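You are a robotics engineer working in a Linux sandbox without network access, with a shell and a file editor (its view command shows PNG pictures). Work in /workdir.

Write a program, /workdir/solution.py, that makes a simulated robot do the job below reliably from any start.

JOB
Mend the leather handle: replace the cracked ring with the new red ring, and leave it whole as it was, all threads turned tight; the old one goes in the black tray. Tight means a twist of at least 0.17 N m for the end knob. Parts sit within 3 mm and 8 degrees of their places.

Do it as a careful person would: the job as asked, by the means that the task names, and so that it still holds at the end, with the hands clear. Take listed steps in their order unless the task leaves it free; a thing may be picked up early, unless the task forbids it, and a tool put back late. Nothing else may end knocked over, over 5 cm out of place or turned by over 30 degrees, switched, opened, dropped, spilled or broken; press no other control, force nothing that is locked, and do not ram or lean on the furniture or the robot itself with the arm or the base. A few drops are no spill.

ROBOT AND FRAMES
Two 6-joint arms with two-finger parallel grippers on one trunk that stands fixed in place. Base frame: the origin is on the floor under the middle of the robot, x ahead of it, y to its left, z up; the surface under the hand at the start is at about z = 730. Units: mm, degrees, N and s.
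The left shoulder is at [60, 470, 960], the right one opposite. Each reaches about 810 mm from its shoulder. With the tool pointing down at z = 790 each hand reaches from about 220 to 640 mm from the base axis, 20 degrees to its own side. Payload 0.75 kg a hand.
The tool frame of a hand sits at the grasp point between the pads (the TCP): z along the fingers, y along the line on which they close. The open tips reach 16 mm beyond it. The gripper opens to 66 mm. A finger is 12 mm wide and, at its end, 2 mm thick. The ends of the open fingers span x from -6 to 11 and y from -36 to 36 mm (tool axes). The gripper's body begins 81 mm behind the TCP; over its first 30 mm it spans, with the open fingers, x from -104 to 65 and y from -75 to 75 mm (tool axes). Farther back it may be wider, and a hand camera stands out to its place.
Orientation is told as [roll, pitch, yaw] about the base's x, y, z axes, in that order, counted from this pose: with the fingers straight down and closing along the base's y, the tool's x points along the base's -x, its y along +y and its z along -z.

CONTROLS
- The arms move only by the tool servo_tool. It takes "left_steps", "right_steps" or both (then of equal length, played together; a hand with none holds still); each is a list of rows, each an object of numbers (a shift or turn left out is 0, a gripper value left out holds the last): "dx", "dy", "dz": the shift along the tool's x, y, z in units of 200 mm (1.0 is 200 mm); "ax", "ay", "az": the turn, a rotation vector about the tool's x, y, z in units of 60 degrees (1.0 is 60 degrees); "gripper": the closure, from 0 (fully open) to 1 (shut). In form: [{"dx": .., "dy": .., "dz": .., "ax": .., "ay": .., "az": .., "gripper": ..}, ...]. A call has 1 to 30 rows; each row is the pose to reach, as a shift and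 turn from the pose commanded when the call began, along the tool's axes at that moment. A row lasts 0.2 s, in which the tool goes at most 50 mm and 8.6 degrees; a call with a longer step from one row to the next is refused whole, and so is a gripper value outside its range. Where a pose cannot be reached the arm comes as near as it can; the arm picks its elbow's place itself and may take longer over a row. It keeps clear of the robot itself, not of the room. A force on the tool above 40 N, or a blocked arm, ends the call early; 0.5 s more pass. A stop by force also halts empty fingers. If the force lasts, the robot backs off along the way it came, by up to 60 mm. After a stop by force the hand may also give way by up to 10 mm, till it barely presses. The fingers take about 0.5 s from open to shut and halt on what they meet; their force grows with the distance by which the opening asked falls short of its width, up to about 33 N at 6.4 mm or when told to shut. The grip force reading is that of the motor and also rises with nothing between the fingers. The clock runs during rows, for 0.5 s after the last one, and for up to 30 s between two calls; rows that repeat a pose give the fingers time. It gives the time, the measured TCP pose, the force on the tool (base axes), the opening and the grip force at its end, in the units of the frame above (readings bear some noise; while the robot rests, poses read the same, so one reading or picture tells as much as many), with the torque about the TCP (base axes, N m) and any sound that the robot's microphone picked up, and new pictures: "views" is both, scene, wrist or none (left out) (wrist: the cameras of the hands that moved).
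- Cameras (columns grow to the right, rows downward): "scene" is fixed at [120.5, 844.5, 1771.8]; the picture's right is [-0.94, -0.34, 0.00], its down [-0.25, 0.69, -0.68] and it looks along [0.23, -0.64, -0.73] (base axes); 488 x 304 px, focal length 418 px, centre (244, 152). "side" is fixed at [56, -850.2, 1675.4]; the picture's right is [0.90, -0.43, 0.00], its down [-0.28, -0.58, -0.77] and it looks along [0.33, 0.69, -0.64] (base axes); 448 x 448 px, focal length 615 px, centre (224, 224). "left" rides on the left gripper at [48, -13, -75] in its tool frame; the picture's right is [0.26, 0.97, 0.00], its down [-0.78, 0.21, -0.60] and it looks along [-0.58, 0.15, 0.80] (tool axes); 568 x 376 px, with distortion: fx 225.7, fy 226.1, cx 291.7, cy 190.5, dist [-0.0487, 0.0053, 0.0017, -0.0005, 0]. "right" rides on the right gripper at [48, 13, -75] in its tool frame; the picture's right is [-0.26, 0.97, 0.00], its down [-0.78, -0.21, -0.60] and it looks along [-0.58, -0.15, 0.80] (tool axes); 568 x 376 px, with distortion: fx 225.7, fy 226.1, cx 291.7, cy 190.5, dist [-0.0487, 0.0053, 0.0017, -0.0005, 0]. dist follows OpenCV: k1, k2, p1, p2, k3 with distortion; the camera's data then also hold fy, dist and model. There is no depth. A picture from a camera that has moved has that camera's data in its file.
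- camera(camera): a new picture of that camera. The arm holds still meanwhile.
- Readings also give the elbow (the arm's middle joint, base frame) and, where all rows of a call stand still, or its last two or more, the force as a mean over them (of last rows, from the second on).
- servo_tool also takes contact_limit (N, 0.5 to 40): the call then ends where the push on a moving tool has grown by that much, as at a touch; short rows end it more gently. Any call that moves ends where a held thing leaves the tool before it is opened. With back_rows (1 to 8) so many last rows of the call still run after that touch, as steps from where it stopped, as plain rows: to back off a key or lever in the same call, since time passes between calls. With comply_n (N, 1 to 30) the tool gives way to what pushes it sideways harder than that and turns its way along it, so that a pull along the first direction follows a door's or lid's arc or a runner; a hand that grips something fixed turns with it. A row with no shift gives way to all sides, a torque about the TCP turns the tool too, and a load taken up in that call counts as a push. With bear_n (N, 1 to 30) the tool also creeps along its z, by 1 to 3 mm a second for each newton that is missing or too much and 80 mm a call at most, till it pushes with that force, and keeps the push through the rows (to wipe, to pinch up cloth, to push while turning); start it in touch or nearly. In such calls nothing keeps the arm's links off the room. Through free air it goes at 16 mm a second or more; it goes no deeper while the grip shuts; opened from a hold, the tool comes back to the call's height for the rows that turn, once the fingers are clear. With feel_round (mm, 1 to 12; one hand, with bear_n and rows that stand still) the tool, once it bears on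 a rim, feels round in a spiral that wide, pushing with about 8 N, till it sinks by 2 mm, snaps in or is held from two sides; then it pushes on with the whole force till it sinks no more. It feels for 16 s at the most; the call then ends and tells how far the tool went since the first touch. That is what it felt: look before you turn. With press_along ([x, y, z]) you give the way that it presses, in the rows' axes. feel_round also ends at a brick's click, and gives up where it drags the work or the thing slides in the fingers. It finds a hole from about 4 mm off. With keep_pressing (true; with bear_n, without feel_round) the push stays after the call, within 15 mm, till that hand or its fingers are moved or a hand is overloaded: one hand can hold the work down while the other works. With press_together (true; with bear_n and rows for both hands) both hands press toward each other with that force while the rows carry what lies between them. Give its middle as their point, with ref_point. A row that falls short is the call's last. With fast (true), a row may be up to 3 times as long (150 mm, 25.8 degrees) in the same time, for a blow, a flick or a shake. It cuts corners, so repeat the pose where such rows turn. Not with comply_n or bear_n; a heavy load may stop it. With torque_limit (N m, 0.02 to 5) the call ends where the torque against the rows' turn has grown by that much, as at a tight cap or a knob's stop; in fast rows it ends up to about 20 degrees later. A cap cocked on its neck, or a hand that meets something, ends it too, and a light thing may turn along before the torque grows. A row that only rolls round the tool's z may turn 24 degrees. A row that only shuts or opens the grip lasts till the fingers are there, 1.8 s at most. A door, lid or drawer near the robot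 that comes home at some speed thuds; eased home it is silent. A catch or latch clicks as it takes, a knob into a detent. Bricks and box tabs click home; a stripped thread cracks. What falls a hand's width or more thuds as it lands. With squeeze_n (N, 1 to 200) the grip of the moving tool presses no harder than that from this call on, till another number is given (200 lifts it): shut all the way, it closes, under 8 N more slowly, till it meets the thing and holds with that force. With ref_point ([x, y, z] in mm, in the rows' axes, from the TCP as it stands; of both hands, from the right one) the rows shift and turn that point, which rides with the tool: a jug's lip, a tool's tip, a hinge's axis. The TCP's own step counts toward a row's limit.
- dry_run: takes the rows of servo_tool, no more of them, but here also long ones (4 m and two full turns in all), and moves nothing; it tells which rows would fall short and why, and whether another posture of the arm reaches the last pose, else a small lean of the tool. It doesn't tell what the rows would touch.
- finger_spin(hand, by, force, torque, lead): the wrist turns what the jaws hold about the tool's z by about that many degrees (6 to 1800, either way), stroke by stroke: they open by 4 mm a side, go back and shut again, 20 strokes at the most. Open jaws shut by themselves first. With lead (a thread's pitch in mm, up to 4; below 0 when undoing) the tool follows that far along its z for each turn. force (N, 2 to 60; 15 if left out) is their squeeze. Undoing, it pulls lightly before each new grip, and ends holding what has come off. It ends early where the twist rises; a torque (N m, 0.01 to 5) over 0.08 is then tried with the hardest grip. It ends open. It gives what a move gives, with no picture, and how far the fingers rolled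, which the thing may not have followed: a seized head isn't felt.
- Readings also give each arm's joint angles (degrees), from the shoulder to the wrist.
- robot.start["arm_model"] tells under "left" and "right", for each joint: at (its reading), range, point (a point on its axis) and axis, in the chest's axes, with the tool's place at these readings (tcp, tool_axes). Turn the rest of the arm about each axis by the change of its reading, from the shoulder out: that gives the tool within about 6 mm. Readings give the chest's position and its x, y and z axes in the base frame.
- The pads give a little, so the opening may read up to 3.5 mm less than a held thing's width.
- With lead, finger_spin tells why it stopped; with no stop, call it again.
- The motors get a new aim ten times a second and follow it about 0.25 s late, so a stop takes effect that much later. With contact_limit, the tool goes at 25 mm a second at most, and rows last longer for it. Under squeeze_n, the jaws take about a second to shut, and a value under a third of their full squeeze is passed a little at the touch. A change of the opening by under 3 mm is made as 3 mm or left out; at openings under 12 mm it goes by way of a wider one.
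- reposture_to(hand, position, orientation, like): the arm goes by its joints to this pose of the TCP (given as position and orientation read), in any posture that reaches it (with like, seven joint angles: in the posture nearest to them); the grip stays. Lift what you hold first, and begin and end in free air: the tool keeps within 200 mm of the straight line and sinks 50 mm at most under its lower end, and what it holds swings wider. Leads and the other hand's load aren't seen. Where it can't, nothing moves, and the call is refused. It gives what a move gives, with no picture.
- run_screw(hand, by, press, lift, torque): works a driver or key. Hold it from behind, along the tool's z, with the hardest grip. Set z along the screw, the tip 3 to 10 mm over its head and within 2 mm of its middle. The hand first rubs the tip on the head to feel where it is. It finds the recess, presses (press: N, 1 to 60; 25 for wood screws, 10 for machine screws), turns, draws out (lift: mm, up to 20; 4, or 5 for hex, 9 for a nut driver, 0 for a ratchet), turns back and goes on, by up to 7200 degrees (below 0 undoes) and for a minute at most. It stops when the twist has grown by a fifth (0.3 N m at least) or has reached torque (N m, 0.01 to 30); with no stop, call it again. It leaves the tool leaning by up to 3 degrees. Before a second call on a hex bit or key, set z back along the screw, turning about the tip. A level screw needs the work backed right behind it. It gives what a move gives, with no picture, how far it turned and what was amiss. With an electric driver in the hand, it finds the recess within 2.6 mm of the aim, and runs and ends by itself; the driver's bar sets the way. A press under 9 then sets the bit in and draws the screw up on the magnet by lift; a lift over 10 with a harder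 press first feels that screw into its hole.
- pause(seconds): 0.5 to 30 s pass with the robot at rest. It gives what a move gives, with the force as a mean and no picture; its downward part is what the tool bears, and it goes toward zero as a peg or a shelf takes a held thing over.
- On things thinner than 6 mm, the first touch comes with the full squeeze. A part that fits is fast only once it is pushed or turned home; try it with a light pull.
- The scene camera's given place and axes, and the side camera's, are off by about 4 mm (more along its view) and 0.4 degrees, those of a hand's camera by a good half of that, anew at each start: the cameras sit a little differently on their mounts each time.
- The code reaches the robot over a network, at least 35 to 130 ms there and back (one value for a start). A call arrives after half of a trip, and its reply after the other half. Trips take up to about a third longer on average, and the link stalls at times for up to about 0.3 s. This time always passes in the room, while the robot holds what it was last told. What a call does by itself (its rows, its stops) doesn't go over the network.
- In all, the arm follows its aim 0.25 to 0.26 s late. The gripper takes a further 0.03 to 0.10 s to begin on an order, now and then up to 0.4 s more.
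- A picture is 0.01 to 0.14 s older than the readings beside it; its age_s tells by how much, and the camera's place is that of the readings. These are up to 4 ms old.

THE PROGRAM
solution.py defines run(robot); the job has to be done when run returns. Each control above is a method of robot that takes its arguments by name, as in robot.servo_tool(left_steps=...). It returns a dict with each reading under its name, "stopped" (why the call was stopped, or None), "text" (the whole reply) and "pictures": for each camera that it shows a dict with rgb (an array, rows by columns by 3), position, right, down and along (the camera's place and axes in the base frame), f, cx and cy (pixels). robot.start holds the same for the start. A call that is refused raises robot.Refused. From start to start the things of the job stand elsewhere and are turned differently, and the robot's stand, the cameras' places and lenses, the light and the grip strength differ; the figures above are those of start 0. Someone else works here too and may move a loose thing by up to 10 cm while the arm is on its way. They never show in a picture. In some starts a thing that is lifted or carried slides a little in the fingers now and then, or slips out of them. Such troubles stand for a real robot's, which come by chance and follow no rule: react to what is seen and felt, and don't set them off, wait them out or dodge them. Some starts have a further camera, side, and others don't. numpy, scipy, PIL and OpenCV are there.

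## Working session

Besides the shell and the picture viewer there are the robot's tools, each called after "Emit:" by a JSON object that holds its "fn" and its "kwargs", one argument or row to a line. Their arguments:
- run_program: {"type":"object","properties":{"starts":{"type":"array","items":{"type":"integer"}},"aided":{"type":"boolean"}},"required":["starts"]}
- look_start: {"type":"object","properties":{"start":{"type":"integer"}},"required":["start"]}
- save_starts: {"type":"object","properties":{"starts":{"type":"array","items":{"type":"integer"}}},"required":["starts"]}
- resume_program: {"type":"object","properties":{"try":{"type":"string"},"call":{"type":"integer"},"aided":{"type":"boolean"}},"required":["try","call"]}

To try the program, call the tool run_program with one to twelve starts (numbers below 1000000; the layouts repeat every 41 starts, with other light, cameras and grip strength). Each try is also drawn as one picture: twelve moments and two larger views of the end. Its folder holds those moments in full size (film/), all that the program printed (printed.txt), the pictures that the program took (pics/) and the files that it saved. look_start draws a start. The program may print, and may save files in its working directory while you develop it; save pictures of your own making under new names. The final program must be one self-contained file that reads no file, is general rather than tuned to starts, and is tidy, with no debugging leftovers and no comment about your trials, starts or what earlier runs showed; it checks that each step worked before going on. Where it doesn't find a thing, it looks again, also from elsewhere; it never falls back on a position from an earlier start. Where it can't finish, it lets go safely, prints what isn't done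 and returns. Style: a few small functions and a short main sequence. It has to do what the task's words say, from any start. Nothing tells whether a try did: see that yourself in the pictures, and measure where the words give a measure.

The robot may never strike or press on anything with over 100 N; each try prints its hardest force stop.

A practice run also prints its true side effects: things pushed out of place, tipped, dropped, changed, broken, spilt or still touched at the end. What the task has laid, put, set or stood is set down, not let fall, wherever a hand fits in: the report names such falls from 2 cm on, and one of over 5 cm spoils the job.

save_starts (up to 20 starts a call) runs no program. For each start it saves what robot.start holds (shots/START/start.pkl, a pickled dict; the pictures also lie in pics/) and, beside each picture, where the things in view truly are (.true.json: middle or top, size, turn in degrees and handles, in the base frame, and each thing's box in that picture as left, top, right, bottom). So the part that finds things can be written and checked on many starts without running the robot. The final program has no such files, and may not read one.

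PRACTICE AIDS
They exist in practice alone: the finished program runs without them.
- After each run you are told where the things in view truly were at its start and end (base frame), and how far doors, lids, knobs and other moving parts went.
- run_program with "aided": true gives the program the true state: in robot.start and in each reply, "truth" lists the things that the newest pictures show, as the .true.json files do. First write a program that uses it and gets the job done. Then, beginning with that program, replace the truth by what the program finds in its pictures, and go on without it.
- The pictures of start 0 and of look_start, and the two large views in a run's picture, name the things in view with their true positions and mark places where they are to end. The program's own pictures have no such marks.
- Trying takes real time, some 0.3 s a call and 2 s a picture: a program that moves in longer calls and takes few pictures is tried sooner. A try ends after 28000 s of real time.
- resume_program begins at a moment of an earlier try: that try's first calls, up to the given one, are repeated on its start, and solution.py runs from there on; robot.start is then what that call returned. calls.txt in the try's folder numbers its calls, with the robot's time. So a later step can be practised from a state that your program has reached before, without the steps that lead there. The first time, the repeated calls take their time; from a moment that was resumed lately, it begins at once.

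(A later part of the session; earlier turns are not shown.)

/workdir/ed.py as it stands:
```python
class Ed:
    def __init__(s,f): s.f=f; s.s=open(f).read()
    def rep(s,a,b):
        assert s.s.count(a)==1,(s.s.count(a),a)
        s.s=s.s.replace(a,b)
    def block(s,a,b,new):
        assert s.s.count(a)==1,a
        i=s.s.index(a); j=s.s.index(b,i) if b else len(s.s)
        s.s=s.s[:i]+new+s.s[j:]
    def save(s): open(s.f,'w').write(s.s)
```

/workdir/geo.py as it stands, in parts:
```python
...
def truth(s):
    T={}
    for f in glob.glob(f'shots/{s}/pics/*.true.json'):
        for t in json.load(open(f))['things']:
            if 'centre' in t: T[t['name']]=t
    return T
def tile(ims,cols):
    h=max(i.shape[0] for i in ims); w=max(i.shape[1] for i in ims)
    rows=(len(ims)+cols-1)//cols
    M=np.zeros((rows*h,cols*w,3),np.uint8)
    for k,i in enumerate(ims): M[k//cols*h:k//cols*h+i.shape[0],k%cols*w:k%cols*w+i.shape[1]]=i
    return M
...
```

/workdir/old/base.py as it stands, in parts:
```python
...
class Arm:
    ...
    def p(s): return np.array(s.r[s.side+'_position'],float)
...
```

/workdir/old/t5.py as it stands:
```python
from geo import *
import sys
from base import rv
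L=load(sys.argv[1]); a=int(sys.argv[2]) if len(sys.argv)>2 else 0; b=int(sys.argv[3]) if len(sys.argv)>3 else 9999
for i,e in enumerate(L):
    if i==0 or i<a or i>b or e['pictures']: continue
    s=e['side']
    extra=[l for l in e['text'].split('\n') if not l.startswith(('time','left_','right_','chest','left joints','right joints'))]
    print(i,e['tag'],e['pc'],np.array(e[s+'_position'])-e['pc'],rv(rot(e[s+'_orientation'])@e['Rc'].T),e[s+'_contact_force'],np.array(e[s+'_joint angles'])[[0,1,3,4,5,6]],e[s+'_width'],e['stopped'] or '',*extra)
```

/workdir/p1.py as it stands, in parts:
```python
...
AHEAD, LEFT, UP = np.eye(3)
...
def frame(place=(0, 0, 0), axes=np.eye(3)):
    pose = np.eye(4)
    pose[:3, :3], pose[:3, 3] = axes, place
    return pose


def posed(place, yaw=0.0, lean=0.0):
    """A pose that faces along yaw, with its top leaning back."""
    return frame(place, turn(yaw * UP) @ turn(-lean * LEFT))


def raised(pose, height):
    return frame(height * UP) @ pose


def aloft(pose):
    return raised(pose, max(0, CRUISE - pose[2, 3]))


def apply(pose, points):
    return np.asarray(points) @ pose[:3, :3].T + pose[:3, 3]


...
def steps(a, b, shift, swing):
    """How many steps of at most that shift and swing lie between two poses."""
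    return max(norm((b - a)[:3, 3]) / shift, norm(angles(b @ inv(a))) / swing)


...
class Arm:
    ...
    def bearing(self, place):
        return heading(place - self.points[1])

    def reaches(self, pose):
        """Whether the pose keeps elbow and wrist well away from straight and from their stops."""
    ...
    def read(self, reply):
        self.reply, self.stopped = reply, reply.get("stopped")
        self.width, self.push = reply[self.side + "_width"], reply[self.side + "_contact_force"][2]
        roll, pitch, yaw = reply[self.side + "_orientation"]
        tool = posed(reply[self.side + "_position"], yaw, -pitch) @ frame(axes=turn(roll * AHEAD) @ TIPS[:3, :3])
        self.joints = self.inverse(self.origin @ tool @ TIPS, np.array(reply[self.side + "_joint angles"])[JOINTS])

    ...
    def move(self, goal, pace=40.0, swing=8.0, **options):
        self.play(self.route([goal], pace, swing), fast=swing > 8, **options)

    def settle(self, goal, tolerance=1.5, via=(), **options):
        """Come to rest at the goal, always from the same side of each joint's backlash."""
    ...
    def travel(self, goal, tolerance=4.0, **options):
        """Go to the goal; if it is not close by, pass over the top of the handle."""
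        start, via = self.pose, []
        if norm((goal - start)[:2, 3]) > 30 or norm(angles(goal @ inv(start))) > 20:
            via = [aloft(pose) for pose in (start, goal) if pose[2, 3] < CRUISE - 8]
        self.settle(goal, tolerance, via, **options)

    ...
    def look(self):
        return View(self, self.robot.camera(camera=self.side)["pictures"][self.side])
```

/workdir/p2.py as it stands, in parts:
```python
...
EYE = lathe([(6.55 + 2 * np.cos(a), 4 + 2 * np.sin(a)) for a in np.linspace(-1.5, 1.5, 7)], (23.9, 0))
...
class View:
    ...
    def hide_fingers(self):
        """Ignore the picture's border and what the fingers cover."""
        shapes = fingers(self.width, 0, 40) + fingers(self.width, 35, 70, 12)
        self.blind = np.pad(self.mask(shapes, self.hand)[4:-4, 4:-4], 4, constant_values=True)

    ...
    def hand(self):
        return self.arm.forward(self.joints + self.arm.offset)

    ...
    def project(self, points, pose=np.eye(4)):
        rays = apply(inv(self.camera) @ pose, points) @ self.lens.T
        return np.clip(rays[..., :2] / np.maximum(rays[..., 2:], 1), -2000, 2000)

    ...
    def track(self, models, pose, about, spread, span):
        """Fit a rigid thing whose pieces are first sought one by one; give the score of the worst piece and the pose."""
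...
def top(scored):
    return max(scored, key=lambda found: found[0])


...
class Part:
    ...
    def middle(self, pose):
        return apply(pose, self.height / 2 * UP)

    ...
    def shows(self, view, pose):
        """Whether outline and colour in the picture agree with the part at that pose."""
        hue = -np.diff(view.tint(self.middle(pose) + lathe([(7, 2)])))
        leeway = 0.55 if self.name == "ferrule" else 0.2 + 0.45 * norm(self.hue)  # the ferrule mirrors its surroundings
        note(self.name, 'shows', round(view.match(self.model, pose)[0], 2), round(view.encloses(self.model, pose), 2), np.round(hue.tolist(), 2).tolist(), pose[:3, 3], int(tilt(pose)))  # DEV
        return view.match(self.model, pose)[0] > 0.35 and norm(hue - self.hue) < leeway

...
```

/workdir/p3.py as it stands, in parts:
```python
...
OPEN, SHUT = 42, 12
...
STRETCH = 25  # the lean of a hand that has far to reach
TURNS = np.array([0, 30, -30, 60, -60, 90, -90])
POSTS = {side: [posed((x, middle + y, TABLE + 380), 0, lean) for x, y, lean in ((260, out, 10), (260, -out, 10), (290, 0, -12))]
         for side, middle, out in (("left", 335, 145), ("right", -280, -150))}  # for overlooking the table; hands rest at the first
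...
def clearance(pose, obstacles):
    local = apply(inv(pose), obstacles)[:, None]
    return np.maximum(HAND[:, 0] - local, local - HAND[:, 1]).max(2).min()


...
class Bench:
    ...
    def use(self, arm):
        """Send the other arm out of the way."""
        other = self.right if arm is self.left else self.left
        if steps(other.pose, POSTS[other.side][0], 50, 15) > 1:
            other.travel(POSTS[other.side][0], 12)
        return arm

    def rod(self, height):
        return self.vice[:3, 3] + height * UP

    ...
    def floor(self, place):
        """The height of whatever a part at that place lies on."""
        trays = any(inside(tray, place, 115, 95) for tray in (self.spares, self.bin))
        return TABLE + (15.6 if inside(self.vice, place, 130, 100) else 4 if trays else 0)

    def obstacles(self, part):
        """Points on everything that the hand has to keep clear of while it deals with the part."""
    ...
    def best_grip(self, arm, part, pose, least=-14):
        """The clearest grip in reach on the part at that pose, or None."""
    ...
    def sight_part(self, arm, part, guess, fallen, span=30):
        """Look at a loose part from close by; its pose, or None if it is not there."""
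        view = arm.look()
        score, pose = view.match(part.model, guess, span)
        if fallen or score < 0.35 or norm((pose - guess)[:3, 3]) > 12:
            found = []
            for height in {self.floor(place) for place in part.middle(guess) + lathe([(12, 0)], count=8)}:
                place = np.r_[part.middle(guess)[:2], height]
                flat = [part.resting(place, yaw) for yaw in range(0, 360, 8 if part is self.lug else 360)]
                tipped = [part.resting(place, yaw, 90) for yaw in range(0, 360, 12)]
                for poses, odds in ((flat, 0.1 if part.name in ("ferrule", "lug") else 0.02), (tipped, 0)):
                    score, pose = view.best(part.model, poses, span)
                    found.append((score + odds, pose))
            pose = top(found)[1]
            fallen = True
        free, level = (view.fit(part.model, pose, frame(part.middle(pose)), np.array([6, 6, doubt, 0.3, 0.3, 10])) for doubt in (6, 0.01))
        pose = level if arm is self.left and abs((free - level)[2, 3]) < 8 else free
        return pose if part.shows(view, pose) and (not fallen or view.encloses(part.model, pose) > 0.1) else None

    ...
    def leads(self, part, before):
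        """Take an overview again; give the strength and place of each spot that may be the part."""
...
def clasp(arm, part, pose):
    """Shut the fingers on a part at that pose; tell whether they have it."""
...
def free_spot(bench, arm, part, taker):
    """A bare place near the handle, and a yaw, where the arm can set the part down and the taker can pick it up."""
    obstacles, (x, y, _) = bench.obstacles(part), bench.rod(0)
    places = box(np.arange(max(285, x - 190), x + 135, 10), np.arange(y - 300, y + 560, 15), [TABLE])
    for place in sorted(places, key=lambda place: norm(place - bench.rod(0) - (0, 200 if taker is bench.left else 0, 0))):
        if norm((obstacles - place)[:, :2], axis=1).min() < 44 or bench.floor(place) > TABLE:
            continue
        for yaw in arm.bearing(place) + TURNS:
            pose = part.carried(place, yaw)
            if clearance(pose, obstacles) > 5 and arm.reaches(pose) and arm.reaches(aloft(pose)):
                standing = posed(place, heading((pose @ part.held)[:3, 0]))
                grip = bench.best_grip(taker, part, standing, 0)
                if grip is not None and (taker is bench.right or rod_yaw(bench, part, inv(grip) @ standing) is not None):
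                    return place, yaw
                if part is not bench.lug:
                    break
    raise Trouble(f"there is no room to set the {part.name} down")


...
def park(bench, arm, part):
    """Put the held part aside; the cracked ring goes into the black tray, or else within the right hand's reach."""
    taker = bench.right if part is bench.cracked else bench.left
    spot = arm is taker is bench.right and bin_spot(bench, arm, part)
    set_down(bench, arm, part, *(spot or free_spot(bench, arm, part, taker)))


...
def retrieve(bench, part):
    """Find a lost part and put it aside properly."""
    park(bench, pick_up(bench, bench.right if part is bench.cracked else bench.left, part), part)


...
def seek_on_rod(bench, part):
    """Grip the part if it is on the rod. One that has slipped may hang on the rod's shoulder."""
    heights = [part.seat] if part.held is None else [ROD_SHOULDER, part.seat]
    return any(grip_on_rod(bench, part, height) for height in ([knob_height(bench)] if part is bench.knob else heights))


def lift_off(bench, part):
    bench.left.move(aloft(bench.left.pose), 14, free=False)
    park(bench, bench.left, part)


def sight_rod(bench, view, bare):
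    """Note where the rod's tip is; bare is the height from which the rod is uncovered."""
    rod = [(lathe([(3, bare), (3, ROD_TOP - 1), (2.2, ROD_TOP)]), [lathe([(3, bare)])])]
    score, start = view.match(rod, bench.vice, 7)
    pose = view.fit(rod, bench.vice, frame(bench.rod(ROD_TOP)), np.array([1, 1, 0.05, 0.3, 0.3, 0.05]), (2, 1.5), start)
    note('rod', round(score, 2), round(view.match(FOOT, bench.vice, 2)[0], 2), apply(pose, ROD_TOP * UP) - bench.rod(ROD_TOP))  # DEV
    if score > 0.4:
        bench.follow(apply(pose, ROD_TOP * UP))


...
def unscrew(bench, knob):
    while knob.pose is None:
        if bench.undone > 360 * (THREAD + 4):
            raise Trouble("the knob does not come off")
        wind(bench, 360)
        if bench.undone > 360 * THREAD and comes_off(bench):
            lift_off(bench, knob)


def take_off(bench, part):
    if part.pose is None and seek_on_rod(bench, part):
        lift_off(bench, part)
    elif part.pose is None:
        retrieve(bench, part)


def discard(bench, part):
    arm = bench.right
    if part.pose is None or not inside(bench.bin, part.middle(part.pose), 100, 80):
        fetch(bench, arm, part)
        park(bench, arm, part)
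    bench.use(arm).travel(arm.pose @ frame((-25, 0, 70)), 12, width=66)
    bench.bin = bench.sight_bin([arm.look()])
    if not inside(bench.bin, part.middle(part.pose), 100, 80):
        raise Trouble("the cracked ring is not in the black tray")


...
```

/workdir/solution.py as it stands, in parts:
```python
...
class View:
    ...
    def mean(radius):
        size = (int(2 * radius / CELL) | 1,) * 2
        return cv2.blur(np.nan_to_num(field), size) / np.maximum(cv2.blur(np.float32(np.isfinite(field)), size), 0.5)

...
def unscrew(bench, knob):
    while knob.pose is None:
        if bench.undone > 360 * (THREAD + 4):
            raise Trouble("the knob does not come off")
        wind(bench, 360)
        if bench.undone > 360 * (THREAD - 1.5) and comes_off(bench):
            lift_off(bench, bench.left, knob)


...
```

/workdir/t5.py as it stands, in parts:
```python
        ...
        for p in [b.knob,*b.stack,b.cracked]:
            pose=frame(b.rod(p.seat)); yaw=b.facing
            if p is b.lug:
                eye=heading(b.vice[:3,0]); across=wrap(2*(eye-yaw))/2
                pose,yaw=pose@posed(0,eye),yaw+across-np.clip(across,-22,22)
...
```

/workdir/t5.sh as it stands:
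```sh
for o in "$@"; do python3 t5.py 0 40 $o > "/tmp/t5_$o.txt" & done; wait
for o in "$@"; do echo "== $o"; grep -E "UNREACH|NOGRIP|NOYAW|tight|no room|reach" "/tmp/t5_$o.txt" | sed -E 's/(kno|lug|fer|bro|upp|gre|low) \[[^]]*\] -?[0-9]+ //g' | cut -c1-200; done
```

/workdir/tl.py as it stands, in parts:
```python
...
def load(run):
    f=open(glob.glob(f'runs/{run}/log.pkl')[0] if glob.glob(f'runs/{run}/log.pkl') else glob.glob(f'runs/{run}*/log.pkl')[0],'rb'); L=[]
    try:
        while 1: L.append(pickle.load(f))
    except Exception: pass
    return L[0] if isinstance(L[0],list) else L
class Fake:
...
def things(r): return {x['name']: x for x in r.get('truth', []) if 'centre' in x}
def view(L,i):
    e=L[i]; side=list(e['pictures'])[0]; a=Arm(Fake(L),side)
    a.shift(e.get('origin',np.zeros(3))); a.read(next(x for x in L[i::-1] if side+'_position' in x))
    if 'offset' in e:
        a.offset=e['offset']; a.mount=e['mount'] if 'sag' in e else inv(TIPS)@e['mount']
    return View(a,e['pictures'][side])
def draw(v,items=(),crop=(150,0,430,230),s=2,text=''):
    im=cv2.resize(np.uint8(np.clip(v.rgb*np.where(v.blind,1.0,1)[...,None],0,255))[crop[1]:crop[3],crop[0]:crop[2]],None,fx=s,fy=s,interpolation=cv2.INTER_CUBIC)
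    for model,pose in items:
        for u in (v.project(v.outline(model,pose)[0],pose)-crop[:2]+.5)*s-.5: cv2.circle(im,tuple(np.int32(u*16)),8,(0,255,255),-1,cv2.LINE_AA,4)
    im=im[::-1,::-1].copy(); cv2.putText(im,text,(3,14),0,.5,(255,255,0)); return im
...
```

```bash
cd /workdir && cat t7.py; cat > t6.py <<'E'
import tl
from tl import *
tl.note=lambda *a:None
ims=[]
for run in sorted(os.listdir('runs')):
    if run[:3] not in('012','013','014'): continue
    L=load(run)
    for i,e in enumerate(L):
        if e['call']=='camera' and 'right' in e['pictures'] and 'face_handle<take_off' in e['where']:
            v=view(L,i); b=Bench(Fake(L)); b.vice=e['vice']; p=b.cracked; pose=frame(b.rod(p.seat))
            s,q=v.track([p.model],pose,pose,np.array([6,6,4,.01,.01,.01]),14)
            print(run,i,round(s,2),(q-pose)[:3,3],p.shows(v,q))
            c=v.project(b.rod(100)).astype(int)
            ims.append(draw(v,[(p.model,q)],(c[0]-45,max(0,c[1]-45),c[0]+45,max(0,c[1]-45)+90),3,run))
save('v/a.png',tile(ims,4))
E
rm -f v/a.png; python3 t6.py
```

```text
from tl import *
import tl; tl.note=lambda *a:None
def slim(run):
    f=f'/tmp/{run}.slim'
    if not os.path.exists(f):
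        L=load(run); keep=0
        for i,e in enumerate(L):
            ring=e['where'].startswith('look<sight_part') and e['part']['name']=='cracked ring'
            if i>45 and not ring: e['pictures']={}
            e.pop('args',None)
        pickle.dump(L,open(f,'wb'))
    return pickle.load(open(f,'rb'))
def redo(L):
    b=Bench(Fake(L)); A=dict(left=b.left,right=b.right); S={s:[] for s in A}; sc={s:[] for s in A}; ims=[]; M={}
    def V(i):
        e=L[i]; a=A[e['side']]; a.read(next(x for x in L[i::-1] if 'left_position' in x)); a.mount=e['mount']; return View(a,e['pictures'][a.side])
    for i,e in enumerate(L[:45]):
        if e['where'].startswith('look<face_handle<find_vice'):
            v=V(i); place=e['vice'][:3,3]
            _, pose = v.best(tl.FOOT, [posed(place, yaw) for yaw in range(0, 180, 4)], 45)
            s,p=top(sight_handle(v, pose @ posed(0, yaw)) for yaw in (0, 180)); sc['left'].append(s)
            b.vice,_=calibrate_joints(b.left, [(v, inv(v.camera) @ p)], posed(place, heading(p[:3, 0])))
        if e['where'].startswith('look<face_handle<calibrate'):
            a=A[e['side']]
            v=V(i); s,p=sight_handle(v,v.match(tl.FOOT,b.vice,40)[1]); sc[a.side].append(s)
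            if s<.5: ims.append(draw(v,[(tl.FOOT+HEAD,p)],(200,0,400,240),1.6,f'{i} {s:.2f} {v.match(tl.FOOT,p)[0]:.2f} {v.match(HEAD,p)[0]:.2f}'))
            if s>.4:
                S[a.side].append((v,inv(v.camera)@p)); vice,m=calibrate_joints(a,S[a.side],b.vice); M[a.side[0]]=round(float(m),1)
                if a is b.left: b.vice=vice
                a.shift((b.vice-vice)[:3,3])
    dz=[];ring={}
    for i,e in enumerate(L):
        if e['where'].startswith('send<grip<set_down') and e['side']=='left' and len(dz)<6:
            a=A['left']; j=max(k for k in range(i) if 'clasp' in L[k]['where']); a.read(L[j]); z0=a.pose[2,3]-e['part']['seat']-6*(e['part']['name']=='knob')
            a.read(L[i-1]); dz.append(a.pose[2,3]-z0)
        if e['pictures'] and i>45:
            v=V(i); T=things(e).get('cracked ring')
            if T and norm(v.hand[:3,3]-T['centre'])<90 and T['centre'][2]<739:
                s,p=top(v.match(b.cracked.model,frame(np.array(T['centre'])+(z-7)*UP),50) for z in(-15,0,15))
                p=v.fit(b.cracked.model,p,raised(p,7),np.array([20,20,20,.3,.3,1]),(4,3,2,1.5)); ring[e['side']]=p[:3,3]
    return f"{min(sc['left']):.2f} {min(sc['right']):.2f} {M.get('l')} {M.get('r')} dz{np.median(dz) if dz else 0:.1f} {ring['right']-ring['left'] if len(ring)>1 else ''} sh{b.right.origin[:2,3].round()}",ims
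if __name__=='__main__':
    all=[]
    for run in sorted(os.listdir('runs')):
        if run[:3] in sys.argv[2:]:
            t,ims=redo(slim(run)); print(run[9:],t); all+=ims
    if all: save(f'v/{sys.argv[1]}.png',tile(all[:10],5))
014_start10 239 0.44 [ -2.6 -12.    8.5] True
014_start21 240 0.55 [-5.8 10.4  4. ] True
```

View /workdir/v/a.png

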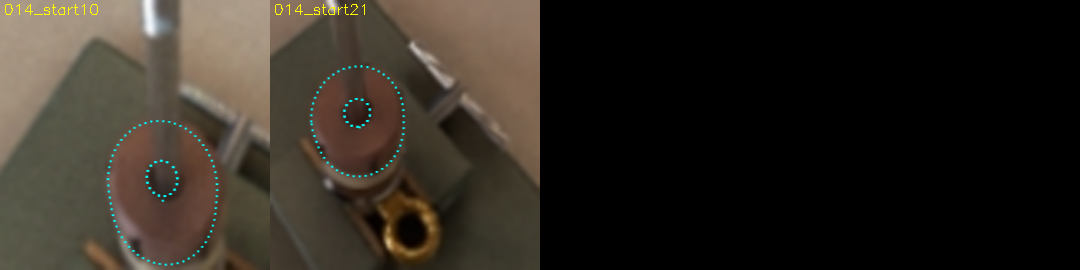

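```bash
cd /workdir && cat > e.py <<'E'
from ed import Ed
e=Ed('p3.py')
e.block('def lift_off(','def sight_rod','''def reach_across(bench, part):
    """Grip the topmost part on the rod with the right hand, closing in by sight; tell whether that worked."""
    arm, pose = bench.right, frame(bench.rod(part.seat))
    grips = [part.grip(pose, arm.bearing(bench.rod(0)), lean) for lean in (STRETCH, 30, 35)]
    for grip in [inv(pose) @ grip for grip in grips if arm.reaches(grip) and arm.reaches(aloft(grip))][:1]:
        for height in (125, 30, 0):
            bench.use(arm).travel(raised(pose @ grip, height), 1.5, width=OPEN)
            view = arm.look()
            _, pose = view.track([part.model], pose, pose, np.array([6, 6, 4, 0.01, 0.01, 0.01]), 14)
            if not part.shows(view, pose):
                return False
        arm.settle(pose @ grip)
        if clasp(arm, part, pose):
            return True
        arm.grip(OPEN)
    return False


def lift_off(bench, arm, part):
    arm.move(aloft(arm.pose), 14, free=False)
    park(bench, arm, part)


''')
e.rep('lift_off(bench, knob)','lift_off(bench, bench.left, knob)')
e.block('def take_off(','def discard','''def take_off(bench, part):
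    if part.pose is not None:
        return
    if part is bench.cracked and reach_across(bench, part):
        lift_off(bench, bench.right, part)
    elif seek_on_rod(bench, part):
        lift_off(bench, bench.left, part)
    else:
        retrieve(bench, part)


''')
e.rep('''            if clearance(pose, obstacles) > 5 and''','''            if clearance(pose, obstacles) > 5 + margin and''')
e.rep('best_grip(taker, part, standing, 0)','best_grip(taker, part, standing, margin)')
e.rep('''    obstacles, (x, y, _) = bench.obstacles(part), bench.rod(0)
''','''    obstacles, margin, (x, y, _) = bench.obstacles(part), -4 * min(bench.tries, 3), bench.rod(0)
''')
e.save()
E
python3 e.py; cat > t6.py <<'E'
import tl,pickle
from tl import *
for s in range(40):
    L=[pickle.load(open(f'shots/{s}/start.pkl','rb'))]; T=truth(s)
    b=Bench(Fake(L)); o=[]
    for d in ((0,0),(14,-14),(-14,14),(14,14)):
        b.vice=posed([*(np.array(T['cracked ring']['centre'][:2])+d),730],0); a=b.right; p=b.cracked; pose=frame(b.rod(92))
        o.append([l for l in (25,30,35) for g in [p.grip(pose,a.bearing(b.rod(0)),l)] if a.reaches(g) and a.reaches(aloft(g))][:1])
    if any(o) or T['cracked ring']['centre'][1]<100: print(s,np.round(T['cracked ring']['centre'][:2]),o)
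for side,a in(('left',b.left),('right',b.right)): print([[a.reaches(frame(t*LEFT)@p) for t in TURNS] for p in POSTS[side]])
E
python3 t6.py
```

```text
0 [485.  67.] [[], [], [], []]
1 [373.  63.] [[25], [25], [25], [30]]
5 [431.  18.] [[25], [25], [25], [25]]
9 [383. 122.] [[35], [35], [], []]
10 [384.   9.] [[25], [25], [25], [25]]
11 [477.  78.] [[], [], [], []]
12 [490.  78.] [[], [], [], []]
13 [359. 105.] [[30], [30], [30], [35]]
14 [480.  76.] [[], [], [], []]
15 [441.  79.] [[35], [35], [35], []]
21 [370.   8.] [[25], [25], [25], [25]]
22 [409. 105.] [[35], [35], [], []]
28 [359. 105.] [[30], [30], [30], [35]]
31 [364. 120.] [[35], [35], [35], []]
37 [402.  70.] [[30], [25], [30], [35]]
38 [397. 120.] [[], [35], [], []]
[[np.True_, np.True_, np.True_, np.True_, np.True_, np.True_, np.True_], [np.True_, np.True_, np.True_, np.True_, np.True_, np.True_, np.True_], [np.True_, np.True_, np.True_, np.True_, np.True_, np.True_, np.True_]]
[[np.True_, np.True_, np.True_, np.True_, np.True_, np.True_, np.True_], [np.True_, np.True_, np.True_, np.True_, np.True_, False, np.True_], [np.True_, np.True_, np.True_, np.True_, np.True_, np.True_, np.True_]]
```

```bash
cd /workdir && sed -i 's/for lean in (STRETCH, 30, 35)\]/for lean in (STRETCH, 30)]/' p3.py && python3 - <<'E'
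from ed import Ed
e=Ed('t5.py')
e.rep("            pose=frame(b.rod(p.seat)); yaw=b.facing\n","            pose=frame(b.rod(p.seat)); yaw=b.facing\n            if p is b.cracked and any(b.right.reaches(g) and b.right.reaches(aloft(g)) for l in (25,30) for g in [p.grip(pose,b.right.bearing(b.rod(0)),l)]): out.append('direct'); continue\n")
e.save()
E
time bash t5.sh "0 0" "14 14" "-14 14" "14 -14"
```

```text
== 0 0
== 14 14
== -14 14
== 14 -14
real	1m39.833s
user	3m11.801s
sys	0m0.305s
```

```bash
cd /workdir && for r in 012_start1 013_* 014_*; do :; done; for r in runs/012* runs/013* runs/014*; do n=$(grep -c -E "slipped" $r/notes.txt 2>/dev/null); [ "$n" != 0 ] && echo $r $(grep -E "TROUBLE" $r/notes.txt | cut -c1-60 | head -4); done 2>/dev/null
```

```text
runs/012_start1 [136] TROUBLE a part slipped out of the fingers [204] TROUBLE the black tray was not found [213] TROUBLE a part slipped out of the fingers [342] TROUBLE the upper cream ring sticks above its place
runs/014_start10 [413] TROUBLE a part slipped out of the fingers [593] TROUBLE the lug does not point the way it did [649] TROUBLE the lug does not point the way it did [698] TROUBLE the lug does not point the way it did
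runs/014_start16 [170] TROUBLE a part slipped out of the fingers [193] TROUBLE the ferrule is not where it was set down
runs/014_start53 [184] TROUBLE a part slipped out of the fingers [200] TROUBLE the knob has left the rod [225] TROUBLE the ferrule is not where it was set down [305] TROUBLE the cracked ring cannot be taken where it lies
```

```bash
cd /workdir && cat > t6.py <<'E'
import tl
from tl import *
N=[]
tl.note=lambda *a:N.append(a)
def bench_at(L,i):
    e=L[i]; b=Bench(Fake(L)); b.vice=e['vice']
    if 'trays' in e: b.spares,b.bin=e['trays']
    else:
        T=things(L[0]); 
        for k in range(1,45): T.update(things(L[k]))
        P=lambda n:posed([*T[n]['centre'][:2],730],T[n]['yaw']) if n in T else None
        b.spares,b.bin=P('spares tray'),P('black tray')
    return b
ims=[]
for run in sys.argv[1:]:
    L=load(run)
    for i,e in enumerate(L):
        if e['call']=='camera' and e['where'].startswith('look<sight_part<approach<search'):
            v=view(L,i); b=bench_at(L,i); p=next(q for q in b.parts if q.name==e['part']['name'])
            v.arm.look=lambda:v
            if v.arm.side=='left': b.left=v.arm
            place=v.hand[:3,3]; g=frame([*place[:2],b.floor(place)])
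            old=p.shows; P=[]
            p.shows=lambda v,q:(P.append(q),old(v,q))[1]
            r=b.sight_part(v.arm,p,g,True,45); n=N[-1]
            c=np.clip(v.project(p.middle(P[0])).astype(int),50,(500,320))
            ims.append(draw(v,[(p.model,P[0])],(c[0]-45,c[1]-45,c[0]+45,c[1]+45),1.6,f'{p.name[:3]} {n[2]} {n[3]} {"Y" if r is not None else "n"}'))
            if sum(1 for k in range(i) if L[k]['where'].startswith('look<sight_part<approach<search'))>9: break
save('v/a.png',tile(ims,9))
E
rm -f v/a.png; python3 t6.py 014_start4 014_start7 014_start35 014_start16 014_start53 014_start10 014_start21 014_start5
```

```text
(no output)
```

View /workdir/v/a.png

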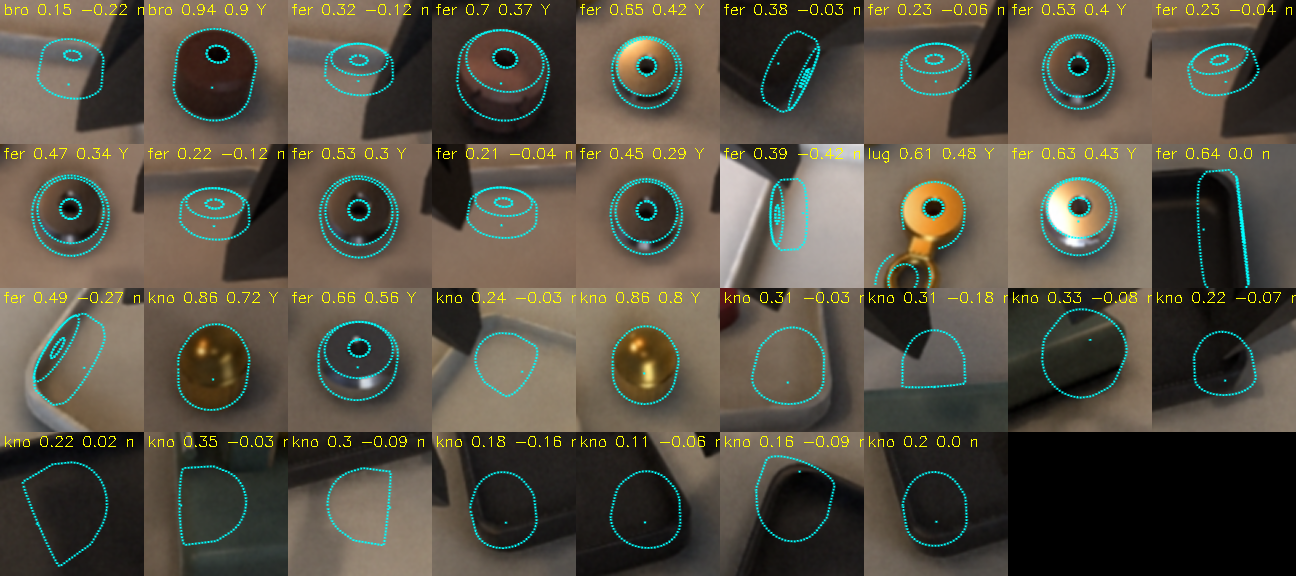

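```bash
cd /workdir && cat > t10.py <<'E'
import tl
from tl import *
tl.note=lambda *a:None
ims=[]
for run in sys.argv[1:]:
    L=load(run); O=[i for i,e in enumerate(L[:60]) if e['call']=='camera' and 'overlook' in e['where']]; n=0
    for i,e in enumerate(L):
        if e['call']=='camera' and 'search' in e['where'] and 'approach' not in e['where']:
            n+=1
            if n>8: break
            v=view(L,i); a=v.arm
            cand=[]
            for j in O:
                if a.side in L[j]['pictures']:
                    w=view(L,j); w.arm=a; w.hide_fingers(); cand.append((-steps(w.hand,v.hand,10,3),w))
            before=top(cand)[1]
            b=Bench(Fake(L)); b.vice=e['vice']; p=next(q for q in b.parts if q.name==e['part']['name'])
            class U:
                travel=staticmethod(lambda *a,**k:None)
            b.use=lambda a:U; a.look=lambda:v
            known=[q[:3,3] for q in e.get('poses',{}).values()]
            if 'lug' in e.get('poses',{}): known.append(apply(e['poses']['lug'],EYE.mean(0)))
            ls=[(round(float(s),2),pl[:2].astype(int).tolist()) for s,pl in b.leads(p,before) if all(norm((pl-k)[:2])>22 for k in known)]
            T=[(k[:8],np.round(t['centre'][:2]).astype(int).tolist()) for k,t in things(e).items() if t['centre'][2]<765 and not any(w in k for w in('tray','vice')) and all(norm((np.array(t['centre'])-q)[:2])>30 for q in known)]
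            print(run[4:],i,a.side[0],p.name,T,ls[:4])
E
python3 t10.py 014_start4 014_start7 014_start35 014_start16 014_start53 014_start10 014_start21 014_start5 | cut -c1-190
```

```text
start4 300 l brown ring [('brown ri', [504, 303]), ('ferrule', [381, 377]), ('strap lu', [487, 449]), ('end knob', [424, 407]), ('cracked ', [433, -78])] [(0.5, [418, 398]), (0.49, [496, 294
start4 302 l brown ring [('brown ri', [504, 303]), ('ferrule', [381, 377]), ('strap lu', [487, 449]), ('end knob', [424, 407]), ('cracked ', [433, -78])] [(0.66, [498, 302]), (0.52, [418, 40
start4 354 l ferrule [('ferrule', [381, 377]), ('strap lu', [487, 449]), ('end knob', [424, 407]), ('cracked ', [433, -78])] [(0.5, [418, 398]), (0.46, [430, -88]), (0.16, [472, 426]), (0.12
start4 357 l ferrule [('ferrule', [381, 377]), ('strap lu', [487, 449]), ('end knob', [424, 407]), ('cracked ', [433, -78])] [(0.48, [418, 404]), (0.26, [476, 436]), (0.23, [370, 376]), (0.1
start4 370 r ferrule [('ferrule', [381, 377]), ('strap lu', [487, 449]), ('end knob', [424, 407]), ('cracked ', [433, -78])] [(0.31, [424, -78]), (0.14, [390, -22]), (0.1, [462, -26]), (0.1,
start4 373 r ferrule [('ferrule', [381, 377]), ('strap lu', [487, 449]), ('end knob', [424, 407]), ('cracked ', [433, -78])] [(0.32, [428, -82]), (0.27, [436, 224]), (0.06, [376, 158]), (0.0
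start7 334 l ferrule [('ferrule', [400, 272]), ('strap lu', [492, 357]), ('end knob', [445, 301]), ('cracked ', [376, -202])] [(0.44, [438, 298]), (0.43, [372, -208]), (0.25, [480, 348]), (0
start7 337 l ferrule [('ferrule', [400, 272]), ('strap lu', [492, 357]), ('end knob', [445, 301]), ('cracked ', [376, -202])] [(0.59, [434, 302]), (0.5, [478, 358]), (0.3, [386, 276]), (0.05
start7 361 l ferrule [('ferrule', [400, 272]), ('strap lu', [492, 357]), ('end knob', [445, 301]), ('cracked ', [376, -202])] [(0.53, [438, 300]), (0.44, [374, -206]), (0.24, [480, 348]), (0
start7 364 l ferrule [('ferrule', [400, 272]), ('strap lu', [492, 357]), ('end knob', [445, 301]), ('cracked ', [376, -202])] [(0.58, [434, 302]), (0.45, [484, 362]), (0.27, [388, 276]), (0.
start7 391 l ferrule [('ferrule', [400, 272]), ('strap lu', [492, 357]), ('end knob', [445, 301]), ('cracked ', [376, -202])] [(0.56, [438, 300]), (0.44, [374, -208]), (0.25, [480, 348]), (0
start7 394 l ferrule [('ferrule', [400, 272]), ('strap lu', [492, 357]), ('end knob', [445, 301]), ('cracked ', [376, -202])] [(0.57, [434, 302]), (0.49, [480, 358]), (0.29, [388, 276]), (0.
start7 432 l ferrule [('ferrule', [400, 272]), ('strap lu', [492, 357]), ('end knob', [445, 301]), ('cracked ', [376, -202])] [(0.46, [438, 300]), (0.44, [374, -208]), (0.25, [480, 348]), (0
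start7 435 l ferrule [('ferrule', [400, 272]), ('strap lu', [492, 357]), ('end knob', [445, 301]), ('cracked ', [376, -202])] [(0.57, [434, 302]), (0.5, [478, 358]), (0.29, [388, 276]), (0.0
start35 342 l ferrule [('ferrule', [392, 360]), ('strap lu', [339, 414]), ('end knob', [391, 419]), ('cracked ', [384, -77])] [(0.57, [328, 430]), (0.52, [386, -62]), (0.51, [390, 432]), (0.
start35 344 l ferrule [('ferrule', [392, 360]), ('strap lu', [339, 414]), ('end knob', [391, 419]), ('cracked ', [384, -77])] [(0.56, [322, 416]), (0.51, [382, 416]), (0.25, [380, 358]), (0.
start16 179 l lug [('red ring', [484, 398]), ('strap lu', [444, 284]), ('end knob', [504, 304])] [(0.56, [506, 318]), (0.34, [450, 292]), (0.13, [426, 302]), (0.13, [484, 408])]
start16 181 l lug [('red ring', [484, 398]), ('strap lu', [444, 284]), ('end knob', [504, 304])] [(0.72, [450, 286]), (0.5, [502, 310]), (0.14, [426, 296]), (0.1, [478, 398])]
start16 205 l ferrule [('red ring', [484, 398]), ('ferrule', [560, 285]), ('strap lu', [444, 284]), ('end knob', [504, 304])] [(0.53, [506, 318]), (0.37, [450, 294]), (0.17, [560, 300]), (0.
start16 208 l ferrule [('red ring', [484, 398]), ('ferrule', [560, 285]), ('strap lu', [444, 284]), ('end knob', [504, 304])] [(0.62, [450, 286]), (0.45, [500, 310]), (0.18, [426, 296]), (0.
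start53 194 l knob [('red ring', [480, 334]), ('end knob', [325, 334])] [(0.63, [330, 326]), (0.14, [484, 320]), (0.1, [456, 374]), (0.08, [204, 324])]
start53 197 l knob [('red ring', [480, 334]), ('end knob', [325, 334])] [(0.68, [322, 320]), (0.16, [478, 320]), (0.08, [436, 112]), (0.07, [222, 678])]
start53 237 l ferrule [('red ring', [480, 334]), ('ferrule', [402, 265]), ('strap lu', [518, 201]), ('end knob', [325, 334])] [(0.66, [332, 326]), (0.33, [514, 192]), (0.15, [400, 252]), (0.
start53 239 l ferrule [('red ring', [480, 334]), ('ferrule', [402, 265]), ('strap lu', [518, 201]), ('end knob', [325, 334])] [(0.73, [508, 192]), (0.7, [322, 320]), (0.34, [398, 252]), (0.1
start10 422 l knob [('end knob', [346, 198]), ('cracked ', [378, -292])] [(0.53, [348, 204]), (0.1, [470, -106]), (0.05, [394, 24]), (0.05, [436, 2])]
start10 424 l knob [('end knob', [346, 198]), ('cracked ', [378, -292])] [(0.61, [344, 202]), (0.03, [626, 708]), (0.03, [402, 86]), (0.03, [368, 364])]
start5 190 l knob [('red ring', [373, 303]), ('end knob', [195, 65])] [(0.08, [452, 40]), (0.07, [492, 24]), (0.06, [370, 310]), (0.06, [456, -10])]
start5 192 l knob [('red ring', [373, 303]), ('end knob', [195, 65])] [(0.08, [368, 310]), (0.06, [438, 286]), (0.06, [454, 94]), (0.05, [304, 340])]
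start5 203 r knob [('red ring', [373, 303]), ('end knob', [195, 65])] [(0.09, [418, -226]), (0.06, [452, -218]), (0.06, [390, -234]), (0.06, [386, -32])]
start5 206 r knob [('red ring', [373, 303]), ('end knob', [195, 65])] [(0.15, [448, 16]), (0.07, [444, -342]), (0.06, [488, -330]), (0.06, [480, -266])]
start5 224 l knob [('red ring', [373, 303]), ('end knob', [195, 65])] [(0.08, [452, -8]), (0.08, [450, 38]), (0.06, [424, 330]), (0.04, [492, 24])]
start5 226 l knob [('red ring', [373, 303]), ('end knob', [195, 65])] [(0.07, [370, 312]), (0.06, [462, 94]), (0.05, [420, 90]), (0.05, [188, 786])]
start5 234 r knob [('red ring', [373, 303]), ('end knob', [195, 65])] [(0.13, [432, -220]), (0.11, [460, -216]), (0.1, [400, -230]), (0.08, [386, -32])]
start5 236 r knob [('red ring', [373, 303]), ('end knob', [195, 65])] [(0.23, [448, 18]), (0.06, [362, 244]), (0.06, [386, -40]), (0.05, [484, 22])]
```

```bash
cd /workdir && sed -i 's/view.encloses(part.model, pose) > 0.1)/view.encloses(part.model, pose) > 0.12)/' p3.py && cat > mk.sh <<'E'
if [ "$1" = final ]; then cat p1.py p2.py p3.py | grep -v '# DEV' > solution.py; else cat p1.py p2.py p3.py dev.py > solution.py; fi
python3 - <<'P'
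import symtable,builtins,re
src=open('solution.py').read(); top=symtable.symtable(src,'s','exec'); G={s.get_name() for s in top.get_symbols() if s.is_assigned() or s.is_imported() or s.is_namespace()}|set(dir(builtins))
def walk(t):
    for s in t.get_symbols():
        if s.is_global() and s.is_referenced() and s.get_name() not in G: print('UNDEFINED',s.get_name(),'in',t.get_name())
    for c in t.get_children(): walk(c)
walk(top)
for n in sorted(G-set(dir(builtins)))+re.findall(r'    def (\w+)',src):
    if len(re.findall(r'\b'+n+r'\b',src))<2 and n[:2]!='__': print('unused',n)
exec(src,{})
P
E
bash mk.sh; df -h . | tail -1; du -sh runs
```

```text
UNDEFINED scored in top
unused say
unused things
/dev/vda        252G  3.9G   78G   5% /
2.1G	runs
```

Emit:
{"fn": "run_program", "kwargs": {
  "starts": [10,4,5,16],
  "aided": true
}}

```text
start 10: the program ran to its end; ended at 1488 s after 661 calls; force stops 0; side effects: none; picture: runs/015_start10/film.png
truly, at the start (base frame, mm): handle vice middle [385.0, 9.0, 825.0], turned -87.0 degrees; brown ring middle [384.0, 9.0, 801.0], turned -87.0 degrees; cream ring middle [384.0, 9.0, 815.0], turned -87.0 degrees; red ring middle [354.0, 296.0, 741.0], turned -67.0 degrees; cream ring middle [384.0, 9.0, 843.0], turned -87.0 degrees; green ring middle [384.0, 9.0, 857.0], turned -87.0 degrees; cream ring middle [384.0, 9.0, 871.0], turned -87.0 degrees; brown ring middle [384.0, 9.0, 885.0], turned -87.0 degrees; ferrule middle [384.0, 9.0, 897.0], turned -87.0 degrees; strap lug middle [384.0, -2.0, 906.0], turned -87.0 degrees; end knob middle [384.0, 9.0, 921.0], turned -87.0 degrees; cracked ring middle [384.0, 9.0, 829.0], turned -87.0 degrees; black tray top [376.0, -293.0, 734.0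], turned -85.0 degrees; black tray middle [376.0, -293.0, 737.0], turned -85.0 degrees; spares tray middle [354.0, 296.0, 737.0], turned -67.0 degrees
truly, at the end (base frame, mm): handle vice middle [384.0, 9.0, 825.0], turned -88.0 degrees; brown ring middle [383.0, 9.0, 801.0], turned -88.0 degrees; cream ring middle [383.0, 9.0, 815.0], turned -88.0 degrees; red ring middle [383.0, 9.0, 829.0], turned -52.0 degrees; cream ring middle [383.0, 9.0, 843.0], turned -92.0 degrees; green ring middle [383.0, 9.0, 857.0], turned -94.0 degrees; cream ring middle [383.0, 9.0, 871.0], turned -58.0 degrees; brown ring middle [383.0, 9.0, 885.0], turned -80.0 degrees; ferrule middle [383.0, 9.0, 897.0], turned -80.0 degrees; strap lug middle [384.0, -1.0, 906.0], turned -86.0 degrees; end knob middle [383.0, 9.0, 921.0], turned -55.0 degrees; cracked ring middle [384.0, -286.0, 741.0], turned 150.0 degrees; black tray top [376.0, -293.0, 734.0], turned -85.0 degrees; black tray middle [376.0, -293.0, 737.0], turned -85.0 degrees; spares tray middle [354.0, 296.0, 737.0], turned -67.0 degrees
take off the cracked ring: there is no room to set the cracked ring down
screw on the knob: the knob does not come to rest in its place
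The handle is mended.

start 4: the program ran to its end; ended at 1026 s after 457 calls; force stops 0; side effects: none; picture: runs/015_start4/film.png
truly, at the start (base frame, mm): handle vice middle [428.0, 228.0, 825.0], turned -84.0 degrees; brown ring middle [427.0, 228.0, 801.0], turned -84.0 degrees; cream ring middle [427.0, 228.0, 815.0], turned -84.0 degrees; red ring middle [365.0, 487.0, 741.0], turned -82.0 degrees; cream ring middle [427.0, 228.0, 843.0], turned -84.0 degrees; green ring middle [427.0, 228.0, 857.0], turned -84.0 degrees; cream ring middle [427.0, 228.0, 871.0], turned -84.0 degrees; brown ring middle [427.0, 228.0, 885.0], turned -84.0 degrees; ferrule middle [427.0, 228.0, 897.0], turned -84.0 degrees; strap lug middle [428.0, 218.0, 906.0], turned -84.0 degrees; end knob middle [427.0, 228.0, 921.0], turned -84.0 degrees; cracked ring middle [427.0, 228.0, 829.0], turned -84.0 degrees; black tray top [431.0, -85.0, 734.0], turned -91.0 degrees; black tray middle [431.0, -85.0, 737.0], turned -91.0 degrees; spares tray middle [365.0, 487.0, 737.0], turned -82.0 degrees
truly, at the end (base frame, mm): handle vice middle [427.0, 229.0, 825.0], turned -84.0 degrees; brown ring middle [426.0, 229.0, 801.0], turned -84.0 degrees; cream ring middle [426.0, 229.0, 815.0], turned -84.0 degrees; red ring middle [426.0, 229.0, 829.0], turned -109.0 degrees; cream ring middle [426.0, 229.0, 843.0], turned -82.0 degrees; green ring middle [426.0, 229.0, 857.0], turned -10.0 degrees; cream ring middle [426.0, 229.0, 871.0], turned -82.0 degrees; brown ring middle [425.0, 229.0, 885.0], turned 176.0 degrees; ferrule middle [426.0, 229.0, 897.0], turned -85.0 degrees; strap lug middle [427.0, 218.0, 906.0], turned -82.0 degrees; end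 knob middle [426.0, 229.0, 921.0], turned -177.0 degrees; cracked ring middle [436.0, -79.0, 741.0], turned -40.0 degrees; black tray top [431.0, -85.0, 734.0], turned -91.0 degrees; spares tray middle [365.0, 487.0, 737.0], turned -82.0 degrees
The handle is mended.

start 5: the program ran to its end; ended at 1095 s after 550 calls; force stops 0; side effects: none; picture: runs/015_start5/film.png
truly, at the start (base frame, mm): handle vice middle [432.0, 18.0, 825.0], turned -87.0 degrees; brown ring middle [431.0, 18.0, 801.0], turned -87.0 degrees; cream ring middle [431.0, 18.0, 815.0], turned -87.0 degrees; red ring middle [373.0, 303.0, 741.0], turned -66.0 degrees; cream ring middle [431.0, 18.0, 843.0], turned -87.0 degrees; green ring middle [431.0, 18.0, 857.0], turned -87.0 degrees; cream ring middle [431.0, 18.0, 871.0], turned -87.0 degrees; brown ring middle [431.0, 18.0, 885.0], turned -87.0 degrees; ferrule middle [431.0, 18.0, 897.0], turned -87.0 degrees; strap lug middle [431.0, 8.0, 906.0], turned -87.0 degrees; end knob middle [431.0, 18.0, 921.0], turned -87.0 degrees; cracked ring middle [431.0, 18.0, 829.0], turned -87.0 degrees; black tray top [437.0, -288.0, 734.0], turned -77.0 degrees; spares tray middle [373.0, 303.0, 737.0], turned -66.0 degrees; black tray middle [437.0, -288.0, 737.0], turned -77.0 degrees
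truly, at the end (base frame, mm): handle vice middle [431.0, 18.0, 825.0], turned -87.0 degrees; brown ring middle [430.0, 18.0, 801.0], turned -87.0 degrees; cream ring middle [430.0, 18.0, 815.0], turned -87.0 degrees; red ring middle [430.0, 18.0, 829.0], turned -49.0 degrees; cream ring middle [430.0, 18.0, 843.0], turned -27.0 degrees; green ring middle [430.0, 18.0, 857.0], turned -118.0 degrees; cream ring middle [430.0, 18.0, 871.0], turned 62.0 degrees; brown ring middle [456.0, 126.0, 737.0], turned 3.0 degrees; ferrule middle [390.0, 166.0, 735.0], turned -49.0 degrees; strap lug middle [503.0, 220.0, 734.0], turned -29.0 degrees; end knob middle [440.0, 195.0, 741.0], turned -71.0 degrees; cracked ring middle [448.0, -284.0, 741.0], turned -87.0 degrees; black tray top [437.0, -288.0, 734.0], turned -77.0 degrees; spares tray middle [373.0, 303.0, 737.0], turned -66.0 degrees
put on the green ring: the green ring has shifted in the fingers
put on the upper cream ring: the upper cream ring has shifted in the fingers
put on the brown ring: the brown ring has shifted in the fingers
put on the brown ring: the brown ring has shifted in the fingers
put on the brown ring: the brown ring has shifted in the fingers
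put on the brown ring: the brown ring has shifted in the fingers
put on the brown ring: the brown ring has shifted in the fingers
put on the brown ring: the brown ring has shifted in the fingers
put on the brown ring: the brown ring has shifted in the fingers
Not done: put on the brown ring; put on the ferrule; put on the lug; screw on the knob; tighten the knob

start 16: the program ran to its end; ended at 1195 s after 574 calls; force stops 0; side effects: none; picture: runs/015_start16/film.png
truly, at the start (base frame, mm): handle vice middle [491.0, 126.0, 825.0], turned -95.0 degrees; brown ring middle [490.0, 126.0, 801.0], turned -95.0 degrees; cream ring middle [490.0, 126.0, 815.0], turned -95.0 degrees; red ring middle [484.0, 396.0, 741.0], turned -109.0 degrees; cream ring middle [490.0, 126.0, 843.0], turned -95.0 degrees; green ring middle [490.0, 126.0, 857.0], turned -95.0 degrees; cream ring middle [490.0, 126.0, 871.0], turned -95.0 degrees; brown ring middle [490.0, 126.0, 885.0], turned -95.0 degrees; ferrule middle [490.0, 126.0, 897.0], turned -95.0 degrees; strap lug middle [489.0, 115.0, 906.0], turned -95.0 degrees; end knob middle [490.0, 126.0, 921.0], turned -95.0 degrees; cracked ring middle [490.0, 126.0, 829.0], turned -95.0 degrees; black tray top [476.0, -191.0, 734.0], turned -99.0 degrees; black tray middle [476.0, -191.0, 737.0], turned -99.0 degrees; spares tray middle [484.0, 396.0, 737.0], turned -109.0 degrees
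truly, at the end (base frame, mm): handle vice middle [490.0, 126.0, 825.0], turned -95.0 degrees; brown ring middle [489.0, 126.0, 801.0], turned -95.0 degrees; cream ring middle [489.0, 126.0, 815.0], turned -95.0 degrees; red ring middle [489.0, 126.0, 829.0], turned -139.0 degrees; cream ring middle [489.0, 127.0, 843.0], turned -55.0 degrees; green ring middle [489.0, 126.0, 857.0], turned -37.0 degrees; cream ring middle [489.0, 126.0, 871.0], turned -94.0 degrees; brown ring middle [489.0, 126.0, 885.0], turned -39.0 degrees; ferrule middle [489.0, 126.0, 897.0], turned -76.0 degrees; strap lug middle [488.0, 116.0, 906.0], turned -94.0 degrees; end knob middle [489.0, 126.0, 921.0], turned -81.0 degrees; cracked ring middle [487.0, -193.0, 741.0], turned -28.0 degrees; black tray top [476.0, -191.0, 734.0], turned -99.0 degrees
put on the ferrule: the ferrule has shifted in the fingers
The handle is mended.
```

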